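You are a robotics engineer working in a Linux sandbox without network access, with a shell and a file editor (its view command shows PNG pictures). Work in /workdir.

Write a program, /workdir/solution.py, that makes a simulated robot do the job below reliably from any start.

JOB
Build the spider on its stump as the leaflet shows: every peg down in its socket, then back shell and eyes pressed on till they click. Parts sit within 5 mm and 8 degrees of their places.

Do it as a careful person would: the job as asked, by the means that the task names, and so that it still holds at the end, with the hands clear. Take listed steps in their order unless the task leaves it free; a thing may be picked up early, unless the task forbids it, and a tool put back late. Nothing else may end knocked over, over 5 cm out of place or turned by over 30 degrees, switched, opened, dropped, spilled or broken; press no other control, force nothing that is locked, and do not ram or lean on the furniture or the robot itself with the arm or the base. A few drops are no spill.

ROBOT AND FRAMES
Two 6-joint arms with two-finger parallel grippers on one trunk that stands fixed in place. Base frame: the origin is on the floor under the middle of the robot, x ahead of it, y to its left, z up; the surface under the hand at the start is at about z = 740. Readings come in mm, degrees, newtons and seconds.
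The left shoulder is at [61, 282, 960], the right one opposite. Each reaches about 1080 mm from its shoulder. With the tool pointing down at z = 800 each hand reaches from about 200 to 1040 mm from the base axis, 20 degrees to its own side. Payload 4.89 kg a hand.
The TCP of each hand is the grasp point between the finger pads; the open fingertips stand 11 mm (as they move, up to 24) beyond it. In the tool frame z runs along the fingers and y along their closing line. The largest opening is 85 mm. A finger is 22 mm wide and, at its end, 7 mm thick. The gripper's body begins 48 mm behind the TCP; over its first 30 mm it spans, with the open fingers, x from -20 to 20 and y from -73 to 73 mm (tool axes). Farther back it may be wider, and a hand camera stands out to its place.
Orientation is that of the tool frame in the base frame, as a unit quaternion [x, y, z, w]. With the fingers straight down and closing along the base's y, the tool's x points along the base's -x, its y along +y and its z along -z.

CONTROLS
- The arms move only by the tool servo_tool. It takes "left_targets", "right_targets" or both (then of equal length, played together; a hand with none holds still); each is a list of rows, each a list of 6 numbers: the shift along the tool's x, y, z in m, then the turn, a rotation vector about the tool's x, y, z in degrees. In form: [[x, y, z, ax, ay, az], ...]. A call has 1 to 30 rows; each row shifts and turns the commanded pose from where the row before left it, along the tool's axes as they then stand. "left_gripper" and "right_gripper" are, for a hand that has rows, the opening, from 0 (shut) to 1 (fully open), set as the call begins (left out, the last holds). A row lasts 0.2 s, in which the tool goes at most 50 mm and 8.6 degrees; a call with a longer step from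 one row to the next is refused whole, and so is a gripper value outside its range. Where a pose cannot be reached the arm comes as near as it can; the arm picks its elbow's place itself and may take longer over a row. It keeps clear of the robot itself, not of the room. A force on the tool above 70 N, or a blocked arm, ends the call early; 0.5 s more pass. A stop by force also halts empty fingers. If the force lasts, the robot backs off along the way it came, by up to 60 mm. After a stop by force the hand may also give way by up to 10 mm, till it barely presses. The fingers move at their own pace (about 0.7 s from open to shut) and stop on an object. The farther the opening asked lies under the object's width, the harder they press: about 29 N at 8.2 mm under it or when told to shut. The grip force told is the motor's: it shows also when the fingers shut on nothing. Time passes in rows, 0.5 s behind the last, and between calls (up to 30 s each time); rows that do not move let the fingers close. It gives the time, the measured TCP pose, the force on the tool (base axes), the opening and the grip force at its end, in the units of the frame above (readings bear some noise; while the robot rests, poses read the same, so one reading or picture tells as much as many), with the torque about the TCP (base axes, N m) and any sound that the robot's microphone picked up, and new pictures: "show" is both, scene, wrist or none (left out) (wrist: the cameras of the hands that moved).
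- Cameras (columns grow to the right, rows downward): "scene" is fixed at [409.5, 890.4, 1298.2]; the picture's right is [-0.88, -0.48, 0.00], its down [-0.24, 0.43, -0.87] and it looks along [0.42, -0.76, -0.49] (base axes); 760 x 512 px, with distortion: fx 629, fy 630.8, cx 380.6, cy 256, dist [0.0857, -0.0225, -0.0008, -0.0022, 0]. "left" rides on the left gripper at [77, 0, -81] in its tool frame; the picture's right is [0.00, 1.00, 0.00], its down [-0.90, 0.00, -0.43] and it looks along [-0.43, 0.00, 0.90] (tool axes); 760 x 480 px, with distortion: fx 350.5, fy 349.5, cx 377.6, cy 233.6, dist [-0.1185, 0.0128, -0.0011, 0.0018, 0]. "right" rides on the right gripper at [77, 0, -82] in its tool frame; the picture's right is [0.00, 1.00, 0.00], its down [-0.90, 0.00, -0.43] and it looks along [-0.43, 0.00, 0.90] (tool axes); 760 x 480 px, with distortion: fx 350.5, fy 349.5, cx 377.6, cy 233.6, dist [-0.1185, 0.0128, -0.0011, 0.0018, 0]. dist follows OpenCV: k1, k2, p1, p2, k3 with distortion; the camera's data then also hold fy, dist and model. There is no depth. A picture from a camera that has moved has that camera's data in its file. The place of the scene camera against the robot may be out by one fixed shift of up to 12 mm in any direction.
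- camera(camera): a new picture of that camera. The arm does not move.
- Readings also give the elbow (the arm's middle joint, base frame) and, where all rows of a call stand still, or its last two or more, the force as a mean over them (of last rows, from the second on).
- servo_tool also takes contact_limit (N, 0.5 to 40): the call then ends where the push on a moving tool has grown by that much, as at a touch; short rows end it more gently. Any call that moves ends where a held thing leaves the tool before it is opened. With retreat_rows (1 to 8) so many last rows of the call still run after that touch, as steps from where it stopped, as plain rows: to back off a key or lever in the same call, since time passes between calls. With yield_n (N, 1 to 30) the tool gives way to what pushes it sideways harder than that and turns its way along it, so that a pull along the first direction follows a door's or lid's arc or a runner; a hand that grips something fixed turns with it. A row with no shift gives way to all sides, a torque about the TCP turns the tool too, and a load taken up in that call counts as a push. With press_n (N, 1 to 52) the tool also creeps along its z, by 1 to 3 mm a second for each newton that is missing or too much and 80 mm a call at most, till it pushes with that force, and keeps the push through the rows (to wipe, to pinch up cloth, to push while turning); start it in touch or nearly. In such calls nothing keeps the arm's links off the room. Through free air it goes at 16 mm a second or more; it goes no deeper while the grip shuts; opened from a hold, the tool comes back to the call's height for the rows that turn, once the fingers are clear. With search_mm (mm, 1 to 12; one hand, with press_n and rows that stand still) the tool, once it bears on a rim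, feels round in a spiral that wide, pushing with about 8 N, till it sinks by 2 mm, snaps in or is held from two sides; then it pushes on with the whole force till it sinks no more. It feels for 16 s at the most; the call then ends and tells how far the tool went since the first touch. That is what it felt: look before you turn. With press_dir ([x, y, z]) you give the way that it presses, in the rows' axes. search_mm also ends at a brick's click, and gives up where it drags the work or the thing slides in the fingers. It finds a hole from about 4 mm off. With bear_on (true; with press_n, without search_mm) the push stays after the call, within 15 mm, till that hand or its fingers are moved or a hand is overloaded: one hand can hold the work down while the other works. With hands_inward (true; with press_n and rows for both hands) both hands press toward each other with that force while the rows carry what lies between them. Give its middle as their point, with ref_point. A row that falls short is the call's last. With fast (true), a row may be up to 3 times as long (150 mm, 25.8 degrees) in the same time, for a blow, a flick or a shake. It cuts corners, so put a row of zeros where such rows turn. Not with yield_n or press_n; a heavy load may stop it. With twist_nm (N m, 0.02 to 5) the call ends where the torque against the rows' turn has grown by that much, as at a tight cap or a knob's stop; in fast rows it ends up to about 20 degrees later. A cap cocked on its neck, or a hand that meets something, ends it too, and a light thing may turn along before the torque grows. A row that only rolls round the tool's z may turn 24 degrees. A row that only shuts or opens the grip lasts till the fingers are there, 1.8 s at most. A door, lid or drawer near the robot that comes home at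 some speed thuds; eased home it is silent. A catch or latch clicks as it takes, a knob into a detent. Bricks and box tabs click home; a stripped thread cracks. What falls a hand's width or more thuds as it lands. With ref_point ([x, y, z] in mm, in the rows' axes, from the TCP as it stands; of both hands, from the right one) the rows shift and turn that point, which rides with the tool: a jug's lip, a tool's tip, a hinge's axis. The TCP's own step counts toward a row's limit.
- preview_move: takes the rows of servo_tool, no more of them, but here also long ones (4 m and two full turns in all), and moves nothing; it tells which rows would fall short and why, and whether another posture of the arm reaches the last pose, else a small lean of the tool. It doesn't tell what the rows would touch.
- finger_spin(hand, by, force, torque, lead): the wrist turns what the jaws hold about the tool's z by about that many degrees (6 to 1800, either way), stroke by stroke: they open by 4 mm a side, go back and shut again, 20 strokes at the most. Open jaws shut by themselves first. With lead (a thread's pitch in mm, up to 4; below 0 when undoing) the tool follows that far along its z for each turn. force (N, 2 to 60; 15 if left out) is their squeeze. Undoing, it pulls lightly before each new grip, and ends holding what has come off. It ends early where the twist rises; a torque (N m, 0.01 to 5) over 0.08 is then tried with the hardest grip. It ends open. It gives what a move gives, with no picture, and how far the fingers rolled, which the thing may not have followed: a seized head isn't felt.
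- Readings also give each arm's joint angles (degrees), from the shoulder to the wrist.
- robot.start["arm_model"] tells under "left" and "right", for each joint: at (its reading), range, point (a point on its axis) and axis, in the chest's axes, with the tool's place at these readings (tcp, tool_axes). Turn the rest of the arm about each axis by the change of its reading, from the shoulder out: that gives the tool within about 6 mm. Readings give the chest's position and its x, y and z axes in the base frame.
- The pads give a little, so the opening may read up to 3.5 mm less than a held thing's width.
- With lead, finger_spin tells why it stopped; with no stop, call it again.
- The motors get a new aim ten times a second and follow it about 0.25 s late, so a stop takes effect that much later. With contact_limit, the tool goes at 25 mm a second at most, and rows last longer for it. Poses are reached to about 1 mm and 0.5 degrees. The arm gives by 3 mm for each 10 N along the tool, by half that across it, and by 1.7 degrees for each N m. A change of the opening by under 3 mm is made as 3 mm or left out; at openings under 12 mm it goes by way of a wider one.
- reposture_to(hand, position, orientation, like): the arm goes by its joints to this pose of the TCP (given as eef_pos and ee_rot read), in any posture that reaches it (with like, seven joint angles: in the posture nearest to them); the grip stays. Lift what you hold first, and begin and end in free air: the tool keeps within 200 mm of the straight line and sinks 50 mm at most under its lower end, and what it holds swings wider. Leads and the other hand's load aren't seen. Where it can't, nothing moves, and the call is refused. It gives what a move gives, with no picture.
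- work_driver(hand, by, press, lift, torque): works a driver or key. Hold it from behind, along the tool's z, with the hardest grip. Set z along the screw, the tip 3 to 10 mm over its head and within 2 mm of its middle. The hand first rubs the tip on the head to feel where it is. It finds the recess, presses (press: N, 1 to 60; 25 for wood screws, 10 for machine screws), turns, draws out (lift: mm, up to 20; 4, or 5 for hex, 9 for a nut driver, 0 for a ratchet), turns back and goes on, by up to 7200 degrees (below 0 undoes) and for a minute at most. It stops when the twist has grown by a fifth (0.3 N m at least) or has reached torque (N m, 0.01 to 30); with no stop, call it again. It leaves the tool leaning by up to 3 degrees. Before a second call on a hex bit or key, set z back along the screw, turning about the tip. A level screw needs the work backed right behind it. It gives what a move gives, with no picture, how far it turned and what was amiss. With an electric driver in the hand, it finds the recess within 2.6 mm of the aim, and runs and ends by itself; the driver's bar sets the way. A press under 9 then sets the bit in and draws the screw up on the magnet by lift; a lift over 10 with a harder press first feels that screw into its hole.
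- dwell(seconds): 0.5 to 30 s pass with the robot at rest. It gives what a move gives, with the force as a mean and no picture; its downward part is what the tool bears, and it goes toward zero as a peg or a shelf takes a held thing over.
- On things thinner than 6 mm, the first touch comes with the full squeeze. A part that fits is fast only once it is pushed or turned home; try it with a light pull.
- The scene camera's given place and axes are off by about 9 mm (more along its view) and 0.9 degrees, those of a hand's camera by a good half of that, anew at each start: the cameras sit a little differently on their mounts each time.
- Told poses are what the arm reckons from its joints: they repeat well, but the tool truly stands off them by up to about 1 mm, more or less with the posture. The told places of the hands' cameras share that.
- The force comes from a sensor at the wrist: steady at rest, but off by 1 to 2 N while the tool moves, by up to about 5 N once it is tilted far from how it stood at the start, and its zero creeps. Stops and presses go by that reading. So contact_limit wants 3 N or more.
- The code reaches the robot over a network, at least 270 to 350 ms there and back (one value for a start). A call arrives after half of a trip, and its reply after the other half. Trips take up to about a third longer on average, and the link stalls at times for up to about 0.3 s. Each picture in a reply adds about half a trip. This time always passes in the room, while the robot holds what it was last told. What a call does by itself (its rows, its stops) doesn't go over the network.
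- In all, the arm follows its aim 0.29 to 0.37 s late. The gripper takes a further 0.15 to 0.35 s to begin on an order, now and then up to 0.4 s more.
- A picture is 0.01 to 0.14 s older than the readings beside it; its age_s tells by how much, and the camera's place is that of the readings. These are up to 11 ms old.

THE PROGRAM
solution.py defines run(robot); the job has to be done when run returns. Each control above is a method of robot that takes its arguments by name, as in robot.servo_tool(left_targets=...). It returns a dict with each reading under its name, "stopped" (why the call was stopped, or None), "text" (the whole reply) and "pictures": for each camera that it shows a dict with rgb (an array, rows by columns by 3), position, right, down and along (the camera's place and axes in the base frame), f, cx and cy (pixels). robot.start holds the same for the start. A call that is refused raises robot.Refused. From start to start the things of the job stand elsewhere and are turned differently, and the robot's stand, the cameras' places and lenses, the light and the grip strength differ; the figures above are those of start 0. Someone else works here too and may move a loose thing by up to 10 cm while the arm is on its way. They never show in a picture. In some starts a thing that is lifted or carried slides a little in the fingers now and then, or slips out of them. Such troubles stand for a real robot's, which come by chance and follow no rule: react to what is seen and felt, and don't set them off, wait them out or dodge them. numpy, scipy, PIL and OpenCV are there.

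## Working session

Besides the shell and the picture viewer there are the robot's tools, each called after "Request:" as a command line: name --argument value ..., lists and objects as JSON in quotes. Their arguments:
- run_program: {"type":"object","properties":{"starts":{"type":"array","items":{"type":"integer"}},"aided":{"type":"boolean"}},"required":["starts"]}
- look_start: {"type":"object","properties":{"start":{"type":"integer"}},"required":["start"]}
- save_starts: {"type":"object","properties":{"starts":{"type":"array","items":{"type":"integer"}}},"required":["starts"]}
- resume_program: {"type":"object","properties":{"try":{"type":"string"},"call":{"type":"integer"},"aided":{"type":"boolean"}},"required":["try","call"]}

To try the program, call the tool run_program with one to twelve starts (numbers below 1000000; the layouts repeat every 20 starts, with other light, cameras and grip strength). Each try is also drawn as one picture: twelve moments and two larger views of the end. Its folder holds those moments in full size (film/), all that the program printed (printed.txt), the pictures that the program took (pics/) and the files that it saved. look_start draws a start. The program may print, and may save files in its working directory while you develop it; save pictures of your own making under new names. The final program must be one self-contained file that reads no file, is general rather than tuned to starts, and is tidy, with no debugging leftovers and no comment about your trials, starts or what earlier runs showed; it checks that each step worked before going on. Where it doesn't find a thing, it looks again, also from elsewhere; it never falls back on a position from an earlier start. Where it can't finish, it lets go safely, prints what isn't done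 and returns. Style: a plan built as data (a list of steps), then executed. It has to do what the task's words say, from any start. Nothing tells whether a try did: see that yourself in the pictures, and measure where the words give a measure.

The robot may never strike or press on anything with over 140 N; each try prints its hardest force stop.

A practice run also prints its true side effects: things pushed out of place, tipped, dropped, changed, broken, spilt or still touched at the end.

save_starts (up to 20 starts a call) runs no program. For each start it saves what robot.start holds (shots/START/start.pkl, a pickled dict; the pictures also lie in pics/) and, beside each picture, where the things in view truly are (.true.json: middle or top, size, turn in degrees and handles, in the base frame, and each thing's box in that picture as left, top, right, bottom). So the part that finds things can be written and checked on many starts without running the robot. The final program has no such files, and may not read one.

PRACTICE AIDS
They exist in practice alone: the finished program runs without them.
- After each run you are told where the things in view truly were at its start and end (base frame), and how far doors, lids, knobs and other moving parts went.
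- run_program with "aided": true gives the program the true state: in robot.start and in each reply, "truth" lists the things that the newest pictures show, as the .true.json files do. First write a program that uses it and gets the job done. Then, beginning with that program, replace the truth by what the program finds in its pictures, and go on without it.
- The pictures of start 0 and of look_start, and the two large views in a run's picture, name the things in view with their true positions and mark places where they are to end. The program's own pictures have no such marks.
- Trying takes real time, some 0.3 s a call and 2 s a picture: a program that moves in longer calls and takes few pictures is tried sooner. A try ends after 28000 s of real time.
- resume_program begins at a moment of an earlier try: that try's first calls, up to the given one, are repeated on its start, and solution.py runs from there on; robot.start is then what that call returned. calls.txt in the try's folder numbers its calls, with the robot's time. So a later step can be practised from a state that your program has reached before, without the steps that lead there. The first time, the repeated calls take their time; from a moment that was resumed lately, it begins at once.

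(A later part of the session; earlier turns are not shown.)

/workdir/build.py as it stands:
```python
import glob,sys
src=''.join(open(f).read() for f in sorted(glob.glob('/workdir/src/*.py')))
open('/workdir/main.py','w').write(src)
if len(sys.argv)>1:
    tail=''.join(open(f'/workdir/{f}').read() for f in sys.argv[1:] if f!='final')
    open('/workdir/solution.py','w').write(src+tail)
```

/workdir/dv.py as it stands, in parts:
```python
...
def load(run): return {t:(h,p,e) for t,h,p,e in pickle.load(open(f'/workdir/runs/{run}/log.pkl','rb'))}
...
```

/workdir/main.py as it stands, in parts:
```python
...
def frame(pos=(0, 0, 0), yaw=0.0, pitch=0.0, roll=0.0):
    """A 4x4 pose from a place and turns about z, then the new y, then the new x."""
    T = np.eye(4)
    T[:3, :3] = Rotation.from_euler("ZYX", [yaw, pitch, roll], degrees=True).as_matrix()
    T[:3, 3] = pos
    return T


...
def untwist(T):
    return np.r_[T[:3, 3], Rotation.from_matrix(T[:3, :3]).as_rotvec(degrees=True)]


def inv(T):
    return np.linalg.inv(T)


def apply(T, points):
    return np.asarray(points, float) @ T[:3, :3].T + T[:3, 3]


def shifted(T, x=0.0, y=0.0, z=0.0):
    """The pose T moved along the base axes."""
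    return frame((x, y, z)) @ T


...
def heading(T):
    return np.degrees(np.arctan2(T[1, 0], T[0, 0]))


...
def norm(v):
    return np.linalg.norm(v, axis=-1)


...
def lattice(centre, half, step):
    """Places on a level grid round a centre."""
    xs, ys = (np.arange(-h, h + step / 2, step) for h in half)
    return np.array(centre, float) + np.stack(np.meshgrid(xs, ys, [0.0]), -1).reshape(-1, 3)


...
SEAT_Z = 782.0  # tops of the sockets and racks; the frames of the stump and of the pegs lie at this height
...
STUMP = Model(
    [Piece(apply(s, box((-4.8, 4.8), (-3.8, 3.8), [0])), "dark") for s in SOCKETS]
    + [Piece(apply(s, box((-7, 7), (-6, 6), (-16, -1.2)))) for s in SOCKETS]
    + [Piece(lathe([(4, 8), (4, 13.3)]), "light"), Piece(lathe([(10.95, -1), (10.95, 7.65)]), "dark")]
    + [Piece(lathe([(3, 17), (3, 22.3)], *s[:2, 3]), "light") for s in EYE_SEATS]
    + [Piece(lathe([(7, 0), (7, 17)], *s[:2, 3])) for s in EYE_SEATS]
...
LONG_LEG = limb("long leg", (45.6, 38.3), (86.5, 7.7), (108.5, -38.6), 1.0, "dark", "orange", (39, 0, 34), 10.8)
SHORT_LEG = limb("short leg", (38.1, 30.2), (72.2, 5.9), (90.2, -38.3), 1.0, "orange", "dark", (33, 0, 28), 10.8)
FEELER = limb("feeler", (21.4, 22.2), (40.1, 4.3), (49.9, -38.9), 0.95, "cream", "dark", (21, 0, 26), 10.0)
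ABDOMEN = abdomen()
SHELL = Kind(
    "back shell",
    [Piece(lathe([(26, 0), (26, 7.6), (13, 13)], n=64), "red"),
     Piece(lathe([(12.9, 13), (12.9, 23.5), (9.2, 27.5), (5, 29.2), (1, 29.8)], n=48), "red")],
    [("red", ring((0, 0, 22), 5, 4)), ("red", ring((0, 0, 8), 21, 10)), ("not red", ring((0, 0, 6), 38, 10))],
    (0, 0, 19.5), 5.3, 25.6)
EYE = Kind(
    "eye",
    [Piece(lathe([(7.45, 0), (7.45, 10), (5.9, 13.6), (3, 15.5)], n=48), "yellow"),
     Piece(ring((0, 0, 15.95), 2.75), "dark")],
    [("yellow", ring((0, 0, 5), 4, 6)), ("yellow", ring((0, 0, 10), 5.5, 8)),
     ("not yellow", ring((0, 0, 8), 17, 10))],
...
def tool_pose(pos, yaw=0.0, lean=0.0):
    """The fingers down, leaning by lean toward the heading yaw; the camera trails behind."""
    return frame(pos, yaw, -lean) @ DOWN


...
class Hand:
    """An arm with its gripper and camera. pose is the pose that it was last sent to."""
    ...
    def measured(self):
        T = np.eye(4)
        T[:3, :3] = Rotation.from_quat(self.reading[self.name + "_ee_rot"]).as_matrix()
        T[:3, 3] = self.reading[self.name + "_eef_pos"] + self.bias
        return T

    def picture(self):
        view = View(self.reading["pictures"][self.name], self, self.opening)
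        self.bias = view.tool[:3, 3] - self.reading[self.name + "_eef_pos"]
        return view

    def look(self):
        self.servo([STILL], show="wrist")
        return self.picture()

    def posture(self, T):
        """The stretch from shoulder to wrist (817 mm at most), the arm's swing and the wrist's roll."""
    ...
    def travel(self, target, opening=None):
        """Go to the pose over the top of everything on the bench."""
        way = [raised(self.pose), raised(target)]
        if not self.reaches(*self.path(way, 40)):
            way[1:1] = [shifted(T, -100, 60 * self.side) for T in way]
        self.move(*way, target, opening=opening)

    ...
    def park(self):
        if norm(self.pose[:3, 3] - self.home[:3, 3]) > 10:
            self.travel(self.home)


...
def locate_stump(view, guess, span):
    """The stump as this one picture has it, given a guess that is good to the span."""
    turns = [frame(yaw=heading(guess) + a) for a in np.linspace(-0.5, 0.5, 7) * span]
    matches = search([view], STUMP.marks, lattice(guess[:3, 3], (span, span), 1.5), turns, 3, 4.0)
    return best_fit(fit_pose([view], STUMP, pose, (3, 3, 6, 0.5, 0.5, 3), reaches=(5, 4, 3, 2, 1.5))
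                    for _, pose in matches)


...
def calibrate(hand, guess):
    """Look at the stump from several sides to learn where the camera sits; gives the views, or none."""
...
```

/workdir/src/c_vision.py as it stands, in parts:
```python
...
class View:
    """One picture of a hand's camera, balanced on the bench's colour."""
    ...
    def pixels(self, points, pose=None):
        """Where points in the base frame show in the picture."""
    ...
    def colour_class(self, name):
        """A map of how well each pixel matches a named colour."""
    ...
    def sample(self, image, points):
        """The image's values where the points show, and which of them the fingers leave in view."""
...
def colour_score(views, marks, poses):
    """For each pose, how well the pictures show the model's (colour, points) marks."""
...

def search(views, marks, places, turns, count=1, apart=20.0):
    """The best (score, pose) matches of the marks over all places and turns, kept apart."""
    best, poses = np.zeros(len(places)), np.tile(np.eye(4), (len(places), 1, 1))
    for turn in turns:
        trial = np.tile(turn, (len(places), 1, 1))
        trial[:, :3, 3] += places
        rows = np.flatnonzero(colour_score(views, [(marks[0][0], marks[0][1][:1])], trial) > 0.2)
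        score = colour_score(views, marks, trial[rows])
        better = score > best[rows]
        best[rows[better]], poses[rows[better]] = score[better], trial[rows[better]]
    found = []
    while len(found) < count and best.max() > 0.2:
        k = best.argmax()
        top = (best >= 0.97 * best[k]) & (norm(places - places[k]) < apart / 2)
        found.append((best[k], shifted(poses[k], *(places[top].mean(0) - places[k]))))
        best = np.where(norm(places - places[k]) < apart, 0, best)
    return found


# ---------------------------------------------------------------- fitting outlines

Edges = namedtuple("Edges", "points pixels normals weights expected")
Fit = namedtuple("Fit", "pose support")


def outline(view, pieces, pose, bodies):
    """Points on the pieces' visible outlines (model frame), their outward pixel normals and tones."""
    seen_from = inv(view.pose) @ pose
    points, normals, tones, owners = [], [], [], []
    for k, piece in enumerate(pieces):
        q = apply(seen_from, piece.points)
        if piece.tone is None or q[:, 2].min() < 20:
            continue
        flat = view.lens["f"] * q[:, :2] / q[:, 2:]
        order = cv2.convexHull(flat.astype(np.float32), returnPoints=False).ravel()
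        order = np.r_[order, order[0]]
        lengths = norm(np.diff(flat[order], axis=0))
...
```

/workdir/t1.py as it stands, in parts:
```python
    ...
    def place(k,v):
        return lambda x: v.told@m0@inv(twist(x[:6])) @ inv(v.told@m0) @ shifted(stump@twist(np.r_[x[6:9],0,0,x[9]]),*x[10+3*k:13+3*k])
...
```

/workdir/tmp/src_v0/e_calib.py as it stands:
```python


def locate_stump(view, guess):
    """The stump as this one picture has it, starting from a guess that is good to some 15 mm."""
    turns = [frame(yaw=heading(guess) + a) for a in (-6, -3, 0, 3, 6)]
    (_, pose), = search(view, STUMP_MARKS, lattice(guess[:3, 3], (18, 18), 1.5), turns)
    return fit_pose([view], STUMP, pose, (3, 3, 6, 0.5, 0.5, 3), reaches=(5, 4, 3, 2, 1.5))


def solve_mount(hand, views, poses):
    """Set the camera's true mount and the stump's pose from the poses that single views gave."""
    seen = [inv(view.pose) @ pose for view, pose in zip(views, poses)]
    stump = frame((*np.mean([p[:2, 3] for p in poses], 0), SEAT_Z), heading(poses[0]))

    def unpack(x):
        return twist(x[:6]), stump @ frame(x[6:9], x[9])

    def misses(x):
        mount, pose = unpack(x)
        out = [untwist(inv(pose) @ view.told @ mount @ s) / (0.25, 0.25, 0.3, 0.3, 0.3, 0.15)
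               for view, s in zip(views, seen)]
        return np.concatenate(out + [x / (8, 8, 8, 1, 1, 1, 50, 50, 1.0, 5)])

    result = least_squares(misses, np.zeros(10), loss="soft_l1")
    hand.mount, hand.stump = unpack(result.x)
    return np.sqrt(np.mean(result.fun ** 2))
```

```bash
cd /workdir && cat exp3.py; cat shots/0/pics/*scene.true.json | head -80; ls shots/0/pics start0/pics runs/009_start7; cat survey.py
```

```text
def run(robot):
    try: job(robot)
    finally: _save()
def job(robot):
    L,R=Hand(robot,'left'),Hand(robot,'right');Y=76.28
    L.mount=twist([0.21,2.89,-2.37,-0.32,-0.44,-0.07]);S=L.stump=frame((824.47,76.28,781.96),-0.13)
    R.park()
    def held(K,G):
        v=L.look();P,f=fit_pose([v],K.pieces,v.tool@G,(1.,.7,.5,1,.7,1));note('held',untwist(inv(G)@inv(v.tool)@P),f.support,f.spread);return inv(v.tool)@P
    for K,src,goal,grasp in((LONG_LEG,270,LONG_SOCKETS[0],(38,0,36)),(SHORT_LEG,225,SHORT_SOCKETS[2],(32,0,30)),(ABDOMEN,430,LONG_SOCKETS[3],(36,0,16))):
        P=frame((779.9,Y+src,782.1),pitch=.9) if K is not ABDOMEN else frame((789.3,Y+src,782.1))
        T=tool_pose(apply(P,grasp));L.travel(shifted(T,z=40),K.opening);v=L.look();P,f=fit_pose([v],K.pieces,P,(2,2,.3,.5,.3,1));note('rack',untwist(P),f.support)
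        L.move(tool_pose(apply(P,grasp)),step=15);note('open',L.measured()[:3,3]);L.grip(0);note('shut',L.measured()[:3,3],L.force);v=L.look();G=inv(v.tool)@P
        P2,f=fit_pose([v],K.pieces,P,(1,1,.3,1,.5,1));note('closed',untwist(inv(P)@P2),f.support)
        L.move(shifted(L.pose,z=16),step=5);L.travel(tool_pose((720,200,925)));G1=held(K,G);G0=G;G=G1
        L.travel(shifted(S@goal@inv(G),z=19));v=L.look();S2,g=fit_pose([v],STUMP,S,(1.5,1.5,.3,.05,.05,.5),[(K.pieces,v.tool@G)],(3,2,1.5));note('stump',untwist(inv(S)@S2),g.support)
        at=lambda:untwist(inv(S2@goal)@L.measured()@G)
        offs=[(0,0),(.5,0),(-.5,0),(0,.5),(0,-.5),(1,0),(-1,0),(0,1),(0,-1),(1.5,0),(-1.5,0),(0,1.5),(0,-1.5),(0,0)]
        for off in offs:
            T=S2@goal@frame((*off,0))@inv(G)
            L.move(shifted(T,z=13),step=5);L.servo([STILL]*2);f0=L.force;tr=[]
            for z in(11.8,10.8,9.8,8.8,7.5):
                L.servo(L.rows([shifted(T,z=z)],5)+[STILL]*3);df=(S2@goal)[:3,:3].T@(L.force-f0);tr.append((at()[:3].round(1).tolist(),df.round(1).tolist()))
                if df[2]>2.5: break
            note(K.name,off,'IN ' if z==7.5 and df[2]<2.5 else 'RIM',*tr[1:])
        L.move(shifted(T,z=14),step=5);L.travel(tool_pose((720,200,925)));G=held(K,G)
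        T=S2@goal@inv(G);L.travel(shifted(T,z=13));note('before',at());note(L.servo(L.rows([shifted(T,z=-1.5)],.6),contact_limit=3.5)['stopped'] is not None,at(),L.force)
        L.grip(K.width+7);L.move(shifted(L.pose,z=45),step=15);v=L.look();P,f=fit_pose([v],K.pieces,S2@goal,(2,2,2,3,3,3));note('seated',untwist(inv(S2@goal)@P),f.support)
    L.park()
{"time_s": 0.0, "things": [{"name": "long spider leg", "centre": [832.0, 396.0, 783.0], "size": [117.0, 11.0, 84.0], "yaw": 0.0, "tilt": 1, "foot_top_z": [740.0, 826.0], "box": [266, 328, 339, 373]}, {"name": "long spider leg", "centre": [832.0, 486.0, 783.0], "size": [117.0, 11.0, 84.0], "yaw": 0.0, "tilt": 1, "foot_top_z": [740.0, 826.0], "box": [219, 369, 295, 419]}, {"name": "long spider leg", "centre": [832.0, -144.0, 783.0], "size": [117.0, 11.0, 84.0], "yaw": 0.0, "tilt": 1, "foot_top_z": [740.0, 826.0], "box": [436, 180, 493, 215]}, {"name": "long spider leg", "centre": [832.0, -234.0, 783.0], "size": [117.0, 11.0, 84.0], "yaw": 0.0, "tilt": 1, "foot_top_z": [740.0, 826.0], "box": [454, 165, 509, 198]}, {"name": "short spider leg", "centre": [823.0, 351.0, 779.0], "size": [99.0, 11.0, 76.0], "yaw": 0.0, "tilt": 1, "foot_top_z": [740.0, 818.0], "box": [296, 317, 357, 354]}, {"name": "short spider leg", "centre": [823.0, 441.0, 779.0], "size": [99.0, 11.0, 76.0], "yaw": 0.0, "tilt": 1, "foot_top_z": [740.0, 818.0], "box": [254, 356, 318, 394]}, {"name": "short spider leg", "centre": [823.0, -99.0, 779.0], "size": [99.0, 11.0, 76.0], "yaw": 0.0, "tilt": 1, "foot_top_z": [740.0, 818.0], "box": [434, 194, 485, 226]}, {"name": "short spider leg", "centre": [823.0, -189.0, 779.0], "size": [99.0, 11.0, 76.0], "yaw": 0.0, "tilt": 1, "foot_top_z": [740.0, 818.0], "box": [453, 177, 501, 208]}, {"name": "spider feeler", "centre":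 [803.0, 306.0, 775.0], "size": [59.0, 10.0, 68.0], "yaw": 0.0, "tilt": 2, "foot_top_z": [740.0, 810.0], "box": [338, 309, 374, 345]}, {"name": "spider feeler", "centre": [803.0, -54.0, 775.0], "size": [59.0, 10.0, 68.0], "yaw": 0.0, "tilt": 2, "foot_top_z": [740.0, 810.0], "box": [444, 209, 475, 240]}, {"name": "spider abdomen", "centre": [824.0, 556.0, 794.0], "size": [82.0, 48.0, 48.0], "yaw": 0.0, "tilt": 0, "foot_top_z": [770.0, 818.0], "box": [180, 406, 249, 459]}, {"name": "back shell", "centre": [688.0, -291.0, 755.0], "size": [52.0, 52.0, 30.0], "yaw": -36.0, "tilt": 0, "foot_top_z": [740.0, 769.0], "box": [543, 194, 570, 214]}, {"name": "spider eye", "centre": [953.0, -306.0, 748.0], "size": [15.0, 15.0, 16.0], "yaw": -24.0, "tilt": 0, "foot_top_z": [740.0, 756.0], "box": [438, 174, 444, 183]}, {"name": "spider eye", "centre": [887.0, 5.0, 748.0], "size": [15.0, 15.0, 16.0], "yaw": -48.0, "tilt": 0, "foot_top_z": [740.0, 756.0], "box": [398, 238, 406, 249]}]}runs/009_start7:
calls.txt
dev.txt
film
film.png
log.pkl
pics
printed.txt
solution.py

shots/0/pics:
000_left.json
000_left.png
000_left.true.json
000_right.json
000_right.png
000_right.true.json
000_scene.json
000_scene.png
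000_scene.true.json

start0/pics:
000_left.json
000_left.png
000_right.json
000_right.png
000_scene.json
000_scene.png
import pickle,json,numpy as np,cv2
ims=[]
for s in range(20):
    d=pickle.load(open(f'shots/{s}/start.pkl','rb'))
    th={}
    for c in ['scene','left','right']:
        for t in json.load(open(f'shots/{s}/pics/000_{c}.true.json'))['things']:
            th[(t['name'],tuple(t['centre']))]=t
    print('---',s,d['left_eef_pos'],d['right_eef_pos'],d['chest position'],d['pictures']['scene']['position'],d['pictures']['scene']['f'],d['pictures']['left']['f'],d['pictures']['right']['f'])
    print('  ',' | '.join(f"{k[0].replace('spider ','').replace(' leg','')} {int(k[1][0])},{int(k[1][1])},{int(k[1][2])} y{int(t['yaw'])}" for k,t in sorted(th.items(),key=lambda kv:(kv[0][0] in('back shell','spider eye'),-kv[0][1][1]))))
    ims.append(d['pictures']['scene']['rgb'][:,:,::-1])
for k in range(0,20,6):
    g=ims[k:k+6]
    while len(g)<6:g.append(np.zeros_like(g[0]))
    cv2.imwrite(f'tmp/sv{k}.jpg',np.vstack([np.hstack(g[i:i+2]) for i in (0,2,4)]))
```

View /workdir/start0/pics/000_scene.png

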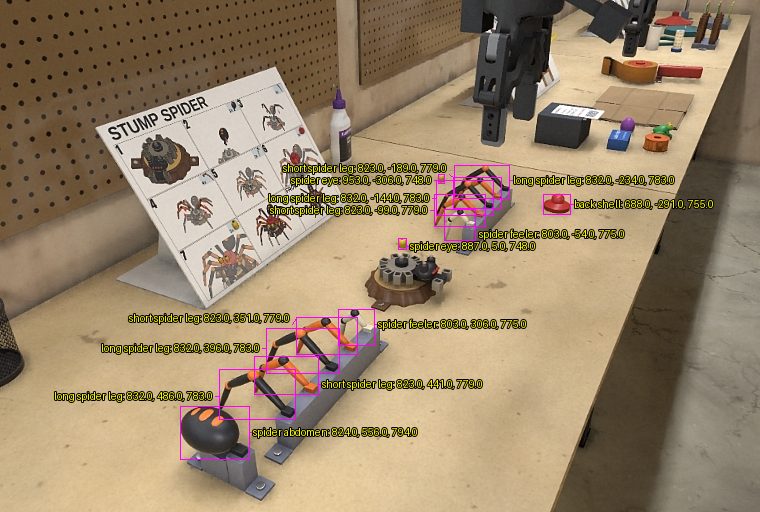

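View /workdir/tmp/sv0.jpg

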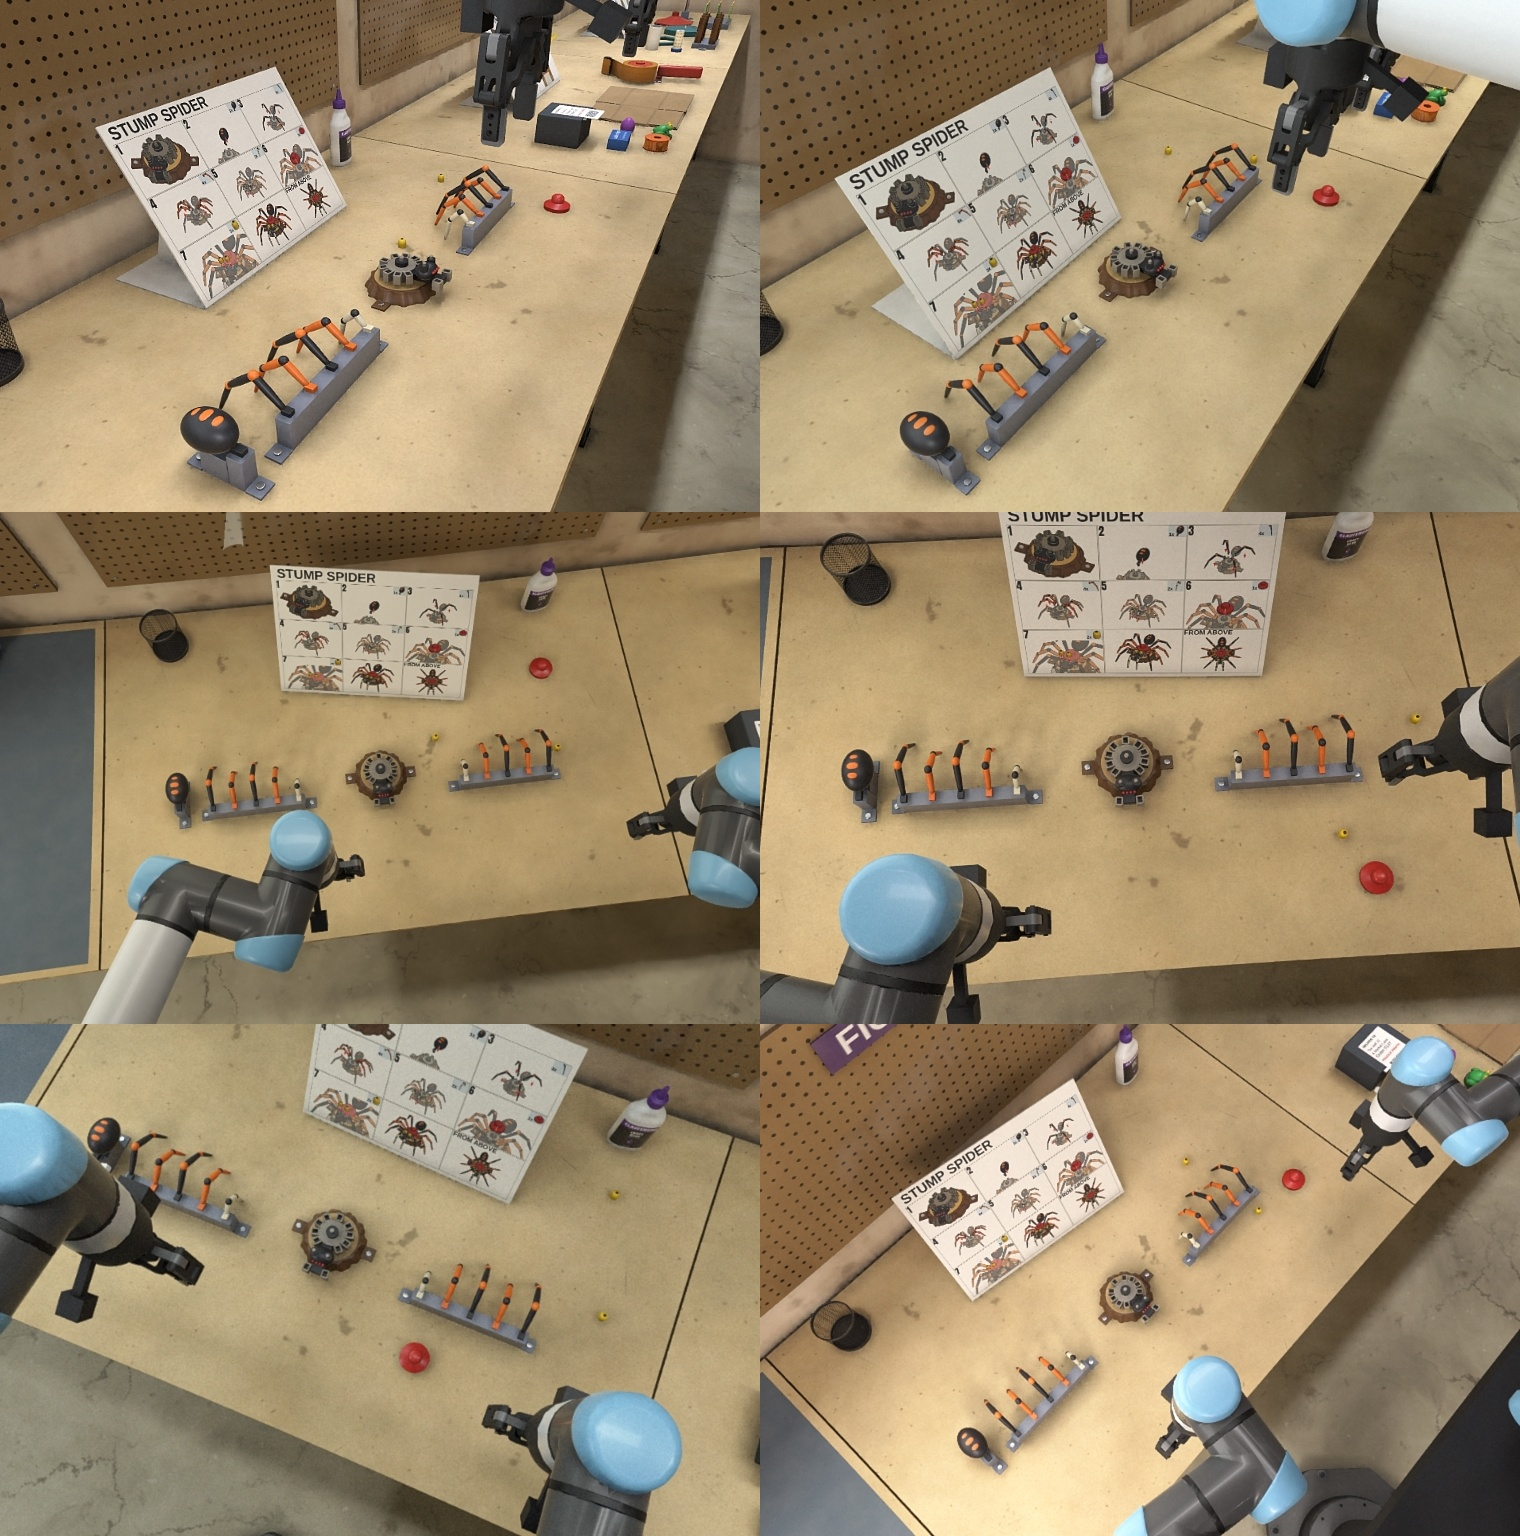

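```bash
cd /workdir && cat > lay.py <<'E'
from dv import *
import json
def things(s):
    th={}
    for c in ['scene','left','right']:
        for t in json.load(open(f'/workdir/shots/{s}/pics/000_{c}.true.json'))['things']:
            th[(t['name'],tuple(t['centre']))]=t
    return list(th.values())
def start(s): return pickle.load(open(f'/workdir/shots/{s}/start.pkl','rb'))
class Rb:
    def __init__(s,d): s.start=d
if __name__=='__main__':
  for s in range(20):
    d=start(s);th=things(s)
    ys=sorted(t['centre'][1] for t in th if 'feeler' in t['name'])
    print(s,'Y',np.mean(ys),len(th),'chest',d['chest position'],d['left_eef_pos'],d['right_eef_pos'],[ (t['name'][-3:],t['centre'][:2]) for t in th if t['name'] in('back shell','spider eye')],[t['centre'][:2] for t in th if 'abd' in t['name']])
E
python3 lay.py
```

```text
0 Y 126.0 14 chest [-0.0, -0.2, 959.9] [618.1, 291.1, 1094.4] [608.7, -348.8, 1052.2] [('ell', [688.0, -291.0]), ('eye', [953.0, -306.0]), ('eye', [887.0, 5.0])] [[824.0, 556.0]]
1 Y 26.0 14 chest [-0.0, 0.0, 960.1] [553.2, 90.1, 1102.9] [596.8, -326.5, 1005.1] [('ell', [635.0, -386.0]), ('eye', [817.0, -424.0]), ('eye', [987.0, -342.0])] [[824.0, 456.0]]
2 Y -74.0 14 chest [-0.1, 0.0, 959.9] [557.9, 57.2, 1047.4] [568.6, -518.9, 1054.0] [('ell', [1039.0, -476.0]), ('eye', [840.0, -474.0]), ('eye', [898.0, -208.0])] [[824.0, 356.0]]
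3 Y -24.0 14 chest [-0.1, 0.1, 960.0] [543.1, 139.2, 1067.4] [684.3, -378.1, 1084.0] [('ell', [607.0, -411.0]), ('eye', [681.0, -369.0]), ('eye', [870.0, -522.0])] [[824.0, 406.0]]
4 Y 126.0 14 chest [-0.2, -0.0, 959.9] [620.4, 245.0, 1097.3] [606.9, -255.7, 1031.2] [('ell', [685.0, -85.0]), ('eye', [875.0, -358.0]), ('eye', [1097.0, -310.0])] [[824.0, 556.0]]
5 Y 26.0 14 chest [-0.1, -0.1, 960.0] [532.0, 177.0, 1083.8] [614.5, -411.2, 1018.7] [('ell', [731.0, -442.0]), ('eye', [741.0, -327.0]), ('eye', [946.0, -310.0])] [[824.0, 456.0]]
6 Y 76.0 14 chest [-0.0, -0.1, 960.1] [532.3, 175.8, 1047.7] [594.9, -321.2, 1034.5] [('ell', [754.0, -418.0]), ('eye', [622.0, -254.0]), ('eye', [958.0, -212.0])] [[824.0, 506.0]]
7 Y 76.0 14 chest [0.0, -0.1, 960.1] [666.8, 195.9, 1036.2] [693.7, -315.6, 1050.8] [('ell', [644.0, -152.0]), ('eye', [770.0, -410.0]), ('eye', [993.0, -254.0])] [[824.0, 506.0]]
8 Y 26.0 14 chest [-0.0, -0.1, 960.0] [550.5, 107.1, 1095.6] [560.5, -280.6, 1012.5] [('ell', [901.0, -505.0]), ('eye', [945.0, -365.0]), ('eye', [872.0, -162.0])] [[824.0, 456.0]]
9 Y 126.0 14 chest [-0.1, 0.3, 960.0] [582.2, 196.2, 1041.7] [520.3, -301.5, 1024.5] [('ell', [924.0, -353.0]), ('eye', [752.0, -294.0]), ('eye', [644.0, -120.0])] [[824.0, 556.0]]
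10 Y 26.0 14 chest [-0.1, -0.1, 960.0] [524.3, 199.5, 1094.5] [630.5, -273.7, 1023.7] [('ell', [649.0, -58.0]), ('eye', [716.0, 20.0]), ('eye', [903.0, -113.0])] [[824.0, 456.0]]
11 Y 76.0 14 chest [-0.2, 0.2, 960.0] [563.1, 235.8, 1067.8] [514.8, -222.0, 1020.0] [('ell', [717.0, 6.0]), ('eye', [1015.0, -336.0]), ('eye', [929.0, -227.0])] [[824.0, 506.0]]
12 Y 26.0 14 chest [0.1, 0.1, 959.9] [637.9, 172.6, 1062.7] [614.5, -358.6, 1096.0] [('ell', [907.0, -430.0]), ('eye', [654.0, -392.0]), ('eye', [976.0, -144.0])] [[824.0, 456.0]]
13 Y -24.0 14 chest [0.0, -0.0, 960.1] [554.2, 82.9, 1083.3] [485.2, -350.3, 1007.9] [('ell', [625.0, -418.0]), ('eye', [894.0, -421.0]), ('eye', [808.0, -475.0])] [[824.0, 406.0]]
14 Y 126.0 15 chest [-0.0, 0.1, 960.1] [642.6, 290.9, 1025.3] [632.4, -241.4, 1093.6] [('ell', [698.0, 37.0]), ('eye', [788.0, -332.0]), ('eye', [881.0, -274.0])] [[824.0, 556.0]]
15 Y 26.0 14 chest [0.2, -0.1, 960.1] [538.7, 155.6, 1070.8] [533.0, -351.8, 1086.2] [('ell', [678.0, -122.0]), ('eye', [601.0, -295.0]), ('eye', [1010.0, -257.0])] [[824.0, 456.0]]
16 Y 76.0 14 chest [0.0, 0.1, 960.0] [612.3, 178.5, 1074.3] [527.1, -322.9, 1072.8] [('ell', [924.0, -420.0]), ('eye', [832.0, -418.0]), ('eye', [879.0, -85.0])] [[824.0, 506.0]]
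17 Y -24.0 14 chest [0.0, -0.1, 960.1] [552.4, 94.5, 1034.3] [639.2, -324.0, 1090.2] [('ell', [1087.0, -224.0]), ('eye', [808.0, -150.0]), ('eye', [834.0, -446.0])] [[824.0, 406.0]]
18 Y 126.0 15 chest [-0.0, 0.1, 959.8] [646.3, 292.2, 1026.4] [682.1, -257.0, 1021.2] [('ell', [689.0, -254.0]), ('eye', [859.0, -264.0]), ('eye', [931.0, -264.0])] [[824.0, 556.0]]
19 Y 126.0 14 chest [-0.1, -0.0, 960.0] [614.2, 254.1, 1058.4] [525.1, -196.4, 1037.4] [('ell', [682.0, -379.0]), ('eye', [960.0, -63.0]), ('eye', [878.0, 43.0])] [[824.0, 556.0]]
```

```bash
cd /workdir && python3 - <<'E'
import re
p='src/c_vision.py';s=open(p).read()
a=s.index('def search(');b=s.index('# ---------------------------------------------------------------- fitting outlines')
s=s[:a]+'''def search(views, marks, places, turns, count=1, apart=20.0):
    """The best (score, pose) matches of the marks, kept apart. The first mark is tried over each place."""
    name, key = marks[0][0], marks[0][1][0]
    best, poses = np.zeros(len(places)), np.tile(np.eye(4), (len(places), 1, 1))

    @functools.lru_cache(maxsize=None)
    def likely(height):
        samples = [view.sample(view.colour_class(name), places + (0, 0, height)) for view in views]
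        return np.flatnonzero(sum(v * seen for v, seen in samples) > 0.3 * sum(seen for _, seen in samples))

    for turn in turns:
        x, y, z = apply(turn, key)
        rows = likely(round(z))
        trial = np.tile(turn, (len(rows), 1, 1))
        trial[:, :3, 3] += places[rows] - (x, y, 0)
        score = colour_score(views, marks, trial)
        better = score > best[rows]
        best[rows[better]], poses[rows[better]] = score[better], trial[better]
    found = []
    while len(found) < count and best.max(initial=0) > 0.2:
        k = best.argmax()
        top = (best >= 0.97 * best[k]) & (norm(places - places[k]) < apart / 2)
        found.append((best[k], shifted(poses[k], *(places[top].mean(0) - places[k]))))
        best = np.where(norm(places - places[k]) < apart, 0, best)
    return found


def search_near(views, model, pose, span, swing, count=1, apart=4.0):
    """Matches within span mm of a pose and swing degrees of its heading."""
    upright = shifted(pose, *-pose[:3, 3])
    turns = [frame(yaw=a) @ upright for a in np.linspace(-swing, swing, 2 * int(swing / 4) + 1)]
    places = lattice((*apply(pose, model.marks[0][1][0])[:2], pose[2, 3]), (span, span), 1.5)
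    return search(views, model.marks, places, turns, count, apart)


'''+s[b:]
open(p,'w').write(s)
p='src/e_calib.py';s=open(p).read()
s=s.replace('''    turns = [frame(yaw=heading(guess) + a) for a in np.linspace(-0.5, 0.5, 7) * span]
    matches = search([view], STUMP.marks, lattice(guess[:3, 3], (span, span), 1.5), turns, 3, 4.0)
''','''    matches = search_near([view], STUMP, guess, span, span / 2, 3)
''')
open(p,'w').write(s)
E
cat > dbg.py <<'E'


# ---- development only
import pickle as _pk, time as _time, sys as _sys
_LOG=[];_F=open('dev.txt','w')
def note(*a):
    print(*[np.round(x,2).tolist() if isinstance(x,(np.ndarray,float,np.floating)) else x for x in a],file=_F,flush=True)
_picture=Hand.picture;_servo=Hand.servo;_fit=fit_pose;_NC=[0]
def _who(n=2):
    f=_sys._getframe(n);out=[]
    while f and len(out)<2:
        nm=f.f_code.co_name
        if not nm.startswith(('_','<')) and nm not in('look','move','travel','grip','feel','best_fit'): out.append(nm)
        f=f.f_back
    return '<'.join(out)
def _dpicture(self):
    v=_picture(self);v.tag=len(_LOG);pic=dict(v.lens);pic['rgb']=cv2.imencode('.png',pic['rgb'])[1]
    tr=self.reading.get('truth')
    _LOG.append(dict(hand=self.name,pic=pic,w=self.opening,mount=self.mount.copy(),stump=self.stump,truth=tr,t=self.reading['time_s'],who=_who(),fits=[],call=_NC[0],
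        part=self.part and self.part.kind.name,grasp=self.grasp))
    note(f'[{v.tag}] call',_NC[0],_who(),self.name,self.reading['time_s'],v.tool[:3,3].round(1),'w',self.opening)
    return v
def _dservo(self,rows,opening=None,**o):
    r=_servo(self,rows,opening,**o);_NC[0]+=1
    ex=[l[:200] for l in self.reading['text'].split('\n') if not l.startswith(('left','right','chest','time')) and 'picture' not in l[:30] and not l.startswith('truth')]
    if ex or r: note('   ! call',_NC[0],self.reading['time_s'],_who(),[e[:75] if 'changed by as much' in e else e for e in ex],self.measured()[:3,3].round(1),self.force,self.opening)
    elif _who().startswith(('probe','press')): note('     ',_who(),self.measured()[:3,3].round(1),self.force,self.opening)
    return r
def _dfit(views,model,pose,*a,**k):
    r=_fit(views,model,pose,*a,**k);nm=getattr(model,'name','stump');w=_who()
    if 'calibrate' not in w:
        note('   fit',w,nm,[v.tag for v in views],'d',untwist(inv(pose)@r.pose),'s',r.support,'at',r.pose[:3,3].round(1))
    for v in views: _LOG[v.tag]['fits'].append((nm,pose,r.pose,r.support,w))
    return r
Hand.picture=_dpicture;Hand.servo=_dservo;fit_pose=_dfit
def _save(): _pk.dump(_LOG,open('log.pkl','wb'))
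E
cat > dv.py <<'E'
from main import *
import pickle,time,glob
np.set_printoptions(precision=2,suppress=True,linewidth=200)
KINDS={k.name:k for k in (LONG_LEG,SHORT_LEG,FEELER,ABDOMEN,SHELL,EYE)};KINDS['stump']=STUMP
class H:
    def __init__(s,m=np.eye(4)): s.mount=m
def load(run):
    f=glob.glob(f'/workdir/runs/{run}*/log.pkl')[0]
    return pickle.load(open(f,'rb'))
def lastmount(log,hand): return [e['mount'] for e in log if e['hand']==hand][-1]
def view(log,k,mount=None):
    e=log[k];p=dict(e['pic']);p['rgb']=cv2.imdecode(p['rgb'],1)
    v=View(p,H(lastmount(log,e['hand']) if mount is None else mount),e['w']);v.tag=k;return v
def draw(view,items,centre=None,size=(240,240),k=3,bodies=(),label='',wire=()):
    if centre is None: c=np.array([380,240])
    else: c=view.pixels(np.array(centre,float))
    x0=int(np.clip(c[0]-size[0]/2,0,760-size[0]));y0=int(np.clip(c[1]-size[1]/2,0,480-size[1]))
    im=np.clip(view.rgb[y0:y0+size[1],x0:x0+size[0],::-1]*1.0,0,255)
    im=(255*(im/255)**0.8).astype(np.uint8)
    im=cv2.resize(im,None,fx=k,fy=k,interpolation=cv2.INTER_CUBIC)
    for model,pose in items:
        P,N,T=outline(view,model.pieces,pose,bodies)
        for q in view.pixels(apply(pose,P)):
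            cv2.circle(im,tuple(np.rint((((q-[x0,y0])+.5)*k-.5)*16).astype(int)),14 if k>1 else 8,(0,255,0),-1,cv2.LINE_AA,4)
    for pieces,pose in wire:
        for p in pieces:
            w=apply(pose,p.points)
            if apply(inv(view.pose),w)[:,2].min()<5: continue
            q=((view.pixels(w)-[x0,y0]+.5)*k-.5).astype(np.int32)
            cv2.polylines(im,[cv2.convexHull(q)],True,(255,255,0),1)
    im=im[::-1,::-1].copy();cv2.putText(im,label,(3,14),0,.5,(255,0,255),1,cv2.LINE_AA);return im
def sheet(ims,n,f='/workdir/tmp/z.jpg'):
    ims=list(ims)
    while len(ims)%n: ims.append(ims[0]*0)
    cv2.imwrite(f,np.vstack([np.hstack(ims[i:i+n]) for i in range(0,len(ims),n)]),[1,88])
E
cat > exp4.py <<'E'
def run(robot):
    try:
        L,R=Hand(robot,'left'),Hand(robot,'right')
        views=[]
        for h,ys in((L,(130,430)),(R,(-170,-470))):
            for y in ys:
                h.travel(tool_pose((670,y,1010)),85);views.append(h.look())
        t=_time.time()
        m=search(views,STUMP.marks,lattice((800,0,SEAT_Z),(300,600),4),[frame(yaw=a) for a in range(0,360,8)],3,60)
        note([(round(s,2),untwist(p).round(1).tolist()) for s,p in m],_time.time()-t)
        for h in (L,R):
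            (R if h is L else L).park()
            v=calibrate(h,m[0][1]);note(h.name,len(v),untwist(h.mount),untwist(h.stump))
    finally: _save()
E
python3 build.py dbg.py exp4.py && python3 - <<'E'
from lay import *
d=start(7);L,R=Hand(Rb(d),'left'),Hand(Rb(d),'right')
print(L.base,R.base)
for h in (L,R):
  for Y in(-74,26,126):
    print(h.name,Y,[np.round(h.posture(tool_pose((825,Y,z),0,l))).tolist() for z in(810,860,925) for l in (0,16)])
for s in range(20):
    d=start(s);L,R=Hand(Rb(d),'left'),Hand(Rb(d),'right');t=time.time()
    m=search([L.picture(),R.picture()],STUMP.marks,lattice((800,0,SEAT_Z),(300,600),4),[frame(yaw=a) for a in range(0,360,8)],2,60)
    print(s,[(round(s,2),untwist(p)[[0,1,5]].round(0).tolist()) for s,p in m],round(time.time()-t,1))
E
```

```text
[ 60.  419.9 960.1] [  60.  -420.1  960.1]
left -74 [[806.0, -24.0, 24.0], [750.0, -26.0, 25.0], [813.0, -24.0, 24.0], [756.0, -26.0, 25.0], [827.0, -24.0, 24.0], [768.0, -26.0, 25.0]]
left 26 [[756.0, -18.0, 18.0], [696.0, -20.0, 19.0], [763.0, -18.0, 18.0], [702.0, -20.0, 19.0], [778.0, -18.0, 18.0], [715.0, -20.0, 19.0]]
left 126 [[714.0, -12.0, 12.0], [652.0, -13.0, 12.0], [723.0, -12.0, 12.0], [658.0, -13.0, 12.0], [738.0, -12.0, 12.0], [671.0, -13.0, 12.0]]
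right -74 [[735.0, 15.0, -15.0], [674.0, 16.0, -16.0], [743.0, 15.0, -15.0], [680.0, 16.0, -16.0], [758.0, 15.0, -15.0], [693.0, 16.0, -16.0]]
right 26 [[781.0, 22.0, -22.0], [723.0, 23.0, -22.0], [788.0, 22.0, -22.0], [729.0, 23.0, -22.0], [803.0, 22.0, -22.0], [741.0, 23.0, -22.0]]
right 126 [[835.0, 27.0, -27.0], [781.0, 29.0, -28.0], [842.0, 27.0, -27.0], [787.0, 29.0, -28.0], [856.0, 27.0, -27.0], [798.0, 29.0, -28.0]]
0 [(np.float64(0.72), [824.0, 126.0, 0.0]), (np.float64(0.66), [910.0, 566.0, 0.0])] 1.3
1 [(np.float64(0.82), [820.0, 16.0, 0.0]), (np.float64(0.58), [794.0, 286.0, 64.0])] 2.3
2 [(np.float64(0.73), [824.0, -74.0, 0.0]), (np.float64(0.53), [806.0, -100.0, 72.0])] 1.0
3 [(np.float64(0.72), [830.0, -23.0, 0.0]), (np.float64(0.54), [824.0, -30.0, 72.0])] 1.1
4 [(np.float64(0.72), [832.0, 120.0, 0.0]), (np.float64(0.55), [751.0, -75.0, 104.0])] 1.1
5 [(np.float64(0.7), [832.0, 12.0, 0.0]), (np.float64(0.63), [1112.0, -190.0, -8.0])] 1.4
6 [(np.float64(0.77), [822.0, 80.0, 0.0]), (np.float64(0.49), [749.0, -168.0, 88.0])] 1.1
7 [(np.float64(0.72), [820.0, 80.0, 0.0]), (np.float64(0.62), [845.0, 535.0, 32.0])] 0.9
8 [(np.float64(0.82), [823.0, 21.0, 0.0]), (np.float64(0.64), [768.0, 314.0, 72.0])] 1.8
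9 [(np.float64(0.77), [820.0, 124.0, 0.0]), (np.float64(0.63), [808.0, 514.0, 24.0])] 2.5
10 [(np.float64(0.74), [824.0, 24.0, 0.0]), (np.float64(0.64), [826.0, 28.0, 144.0])] 1.2
11 [(np.float64(0.73), [812.0, 84.0, 0.0]), (np.float64(0.59), [758.0, 431.0, -112.0])] 1.3
12 [(np.float64(0.78), [824.0, 24.0, 0.0]), (np.float64(0.7), [1064.0, -75.0, -80.0])] 1.3
13 [(np.float64(0.9), [824.0, -20.0, 0.0]), (np.float64(0.57), [878.0, 400.0, 16.0])] 1.7
14 [(np.float64(0.78), [824.0, 130.0, 0.0]), (np.float64(0.57), [828.0, 485.0, -48.0])] 1.3
15 [(np.float64(0.68), [819.0, 31.0, 0.0]), (np.float64(0.59), [820.0, 27.0, 112.0])] 2.0
16 [(np.float64(0.71), [832.0, 76.0, 0.0]), (np.float64(0.65), [822.0, 464.0, 40.0])] 1.7
17 [(np.float64(0.68), [815.0, -19.0, 0.0]), (np.float64(0.54), [1067.0, -41.0, 88.0])] 2.5
18 [(np.float64(0.78), [828.0, 128.0, 0.0]), (np.float64(0.61), [772.0, 483.0, -112.0])] 1.1
19 [(np.float64(0.84), [828.0, 120.0, 0.0]), (np.float64(0.59), [784.0, 431.0, 80.0])] 1.4
```

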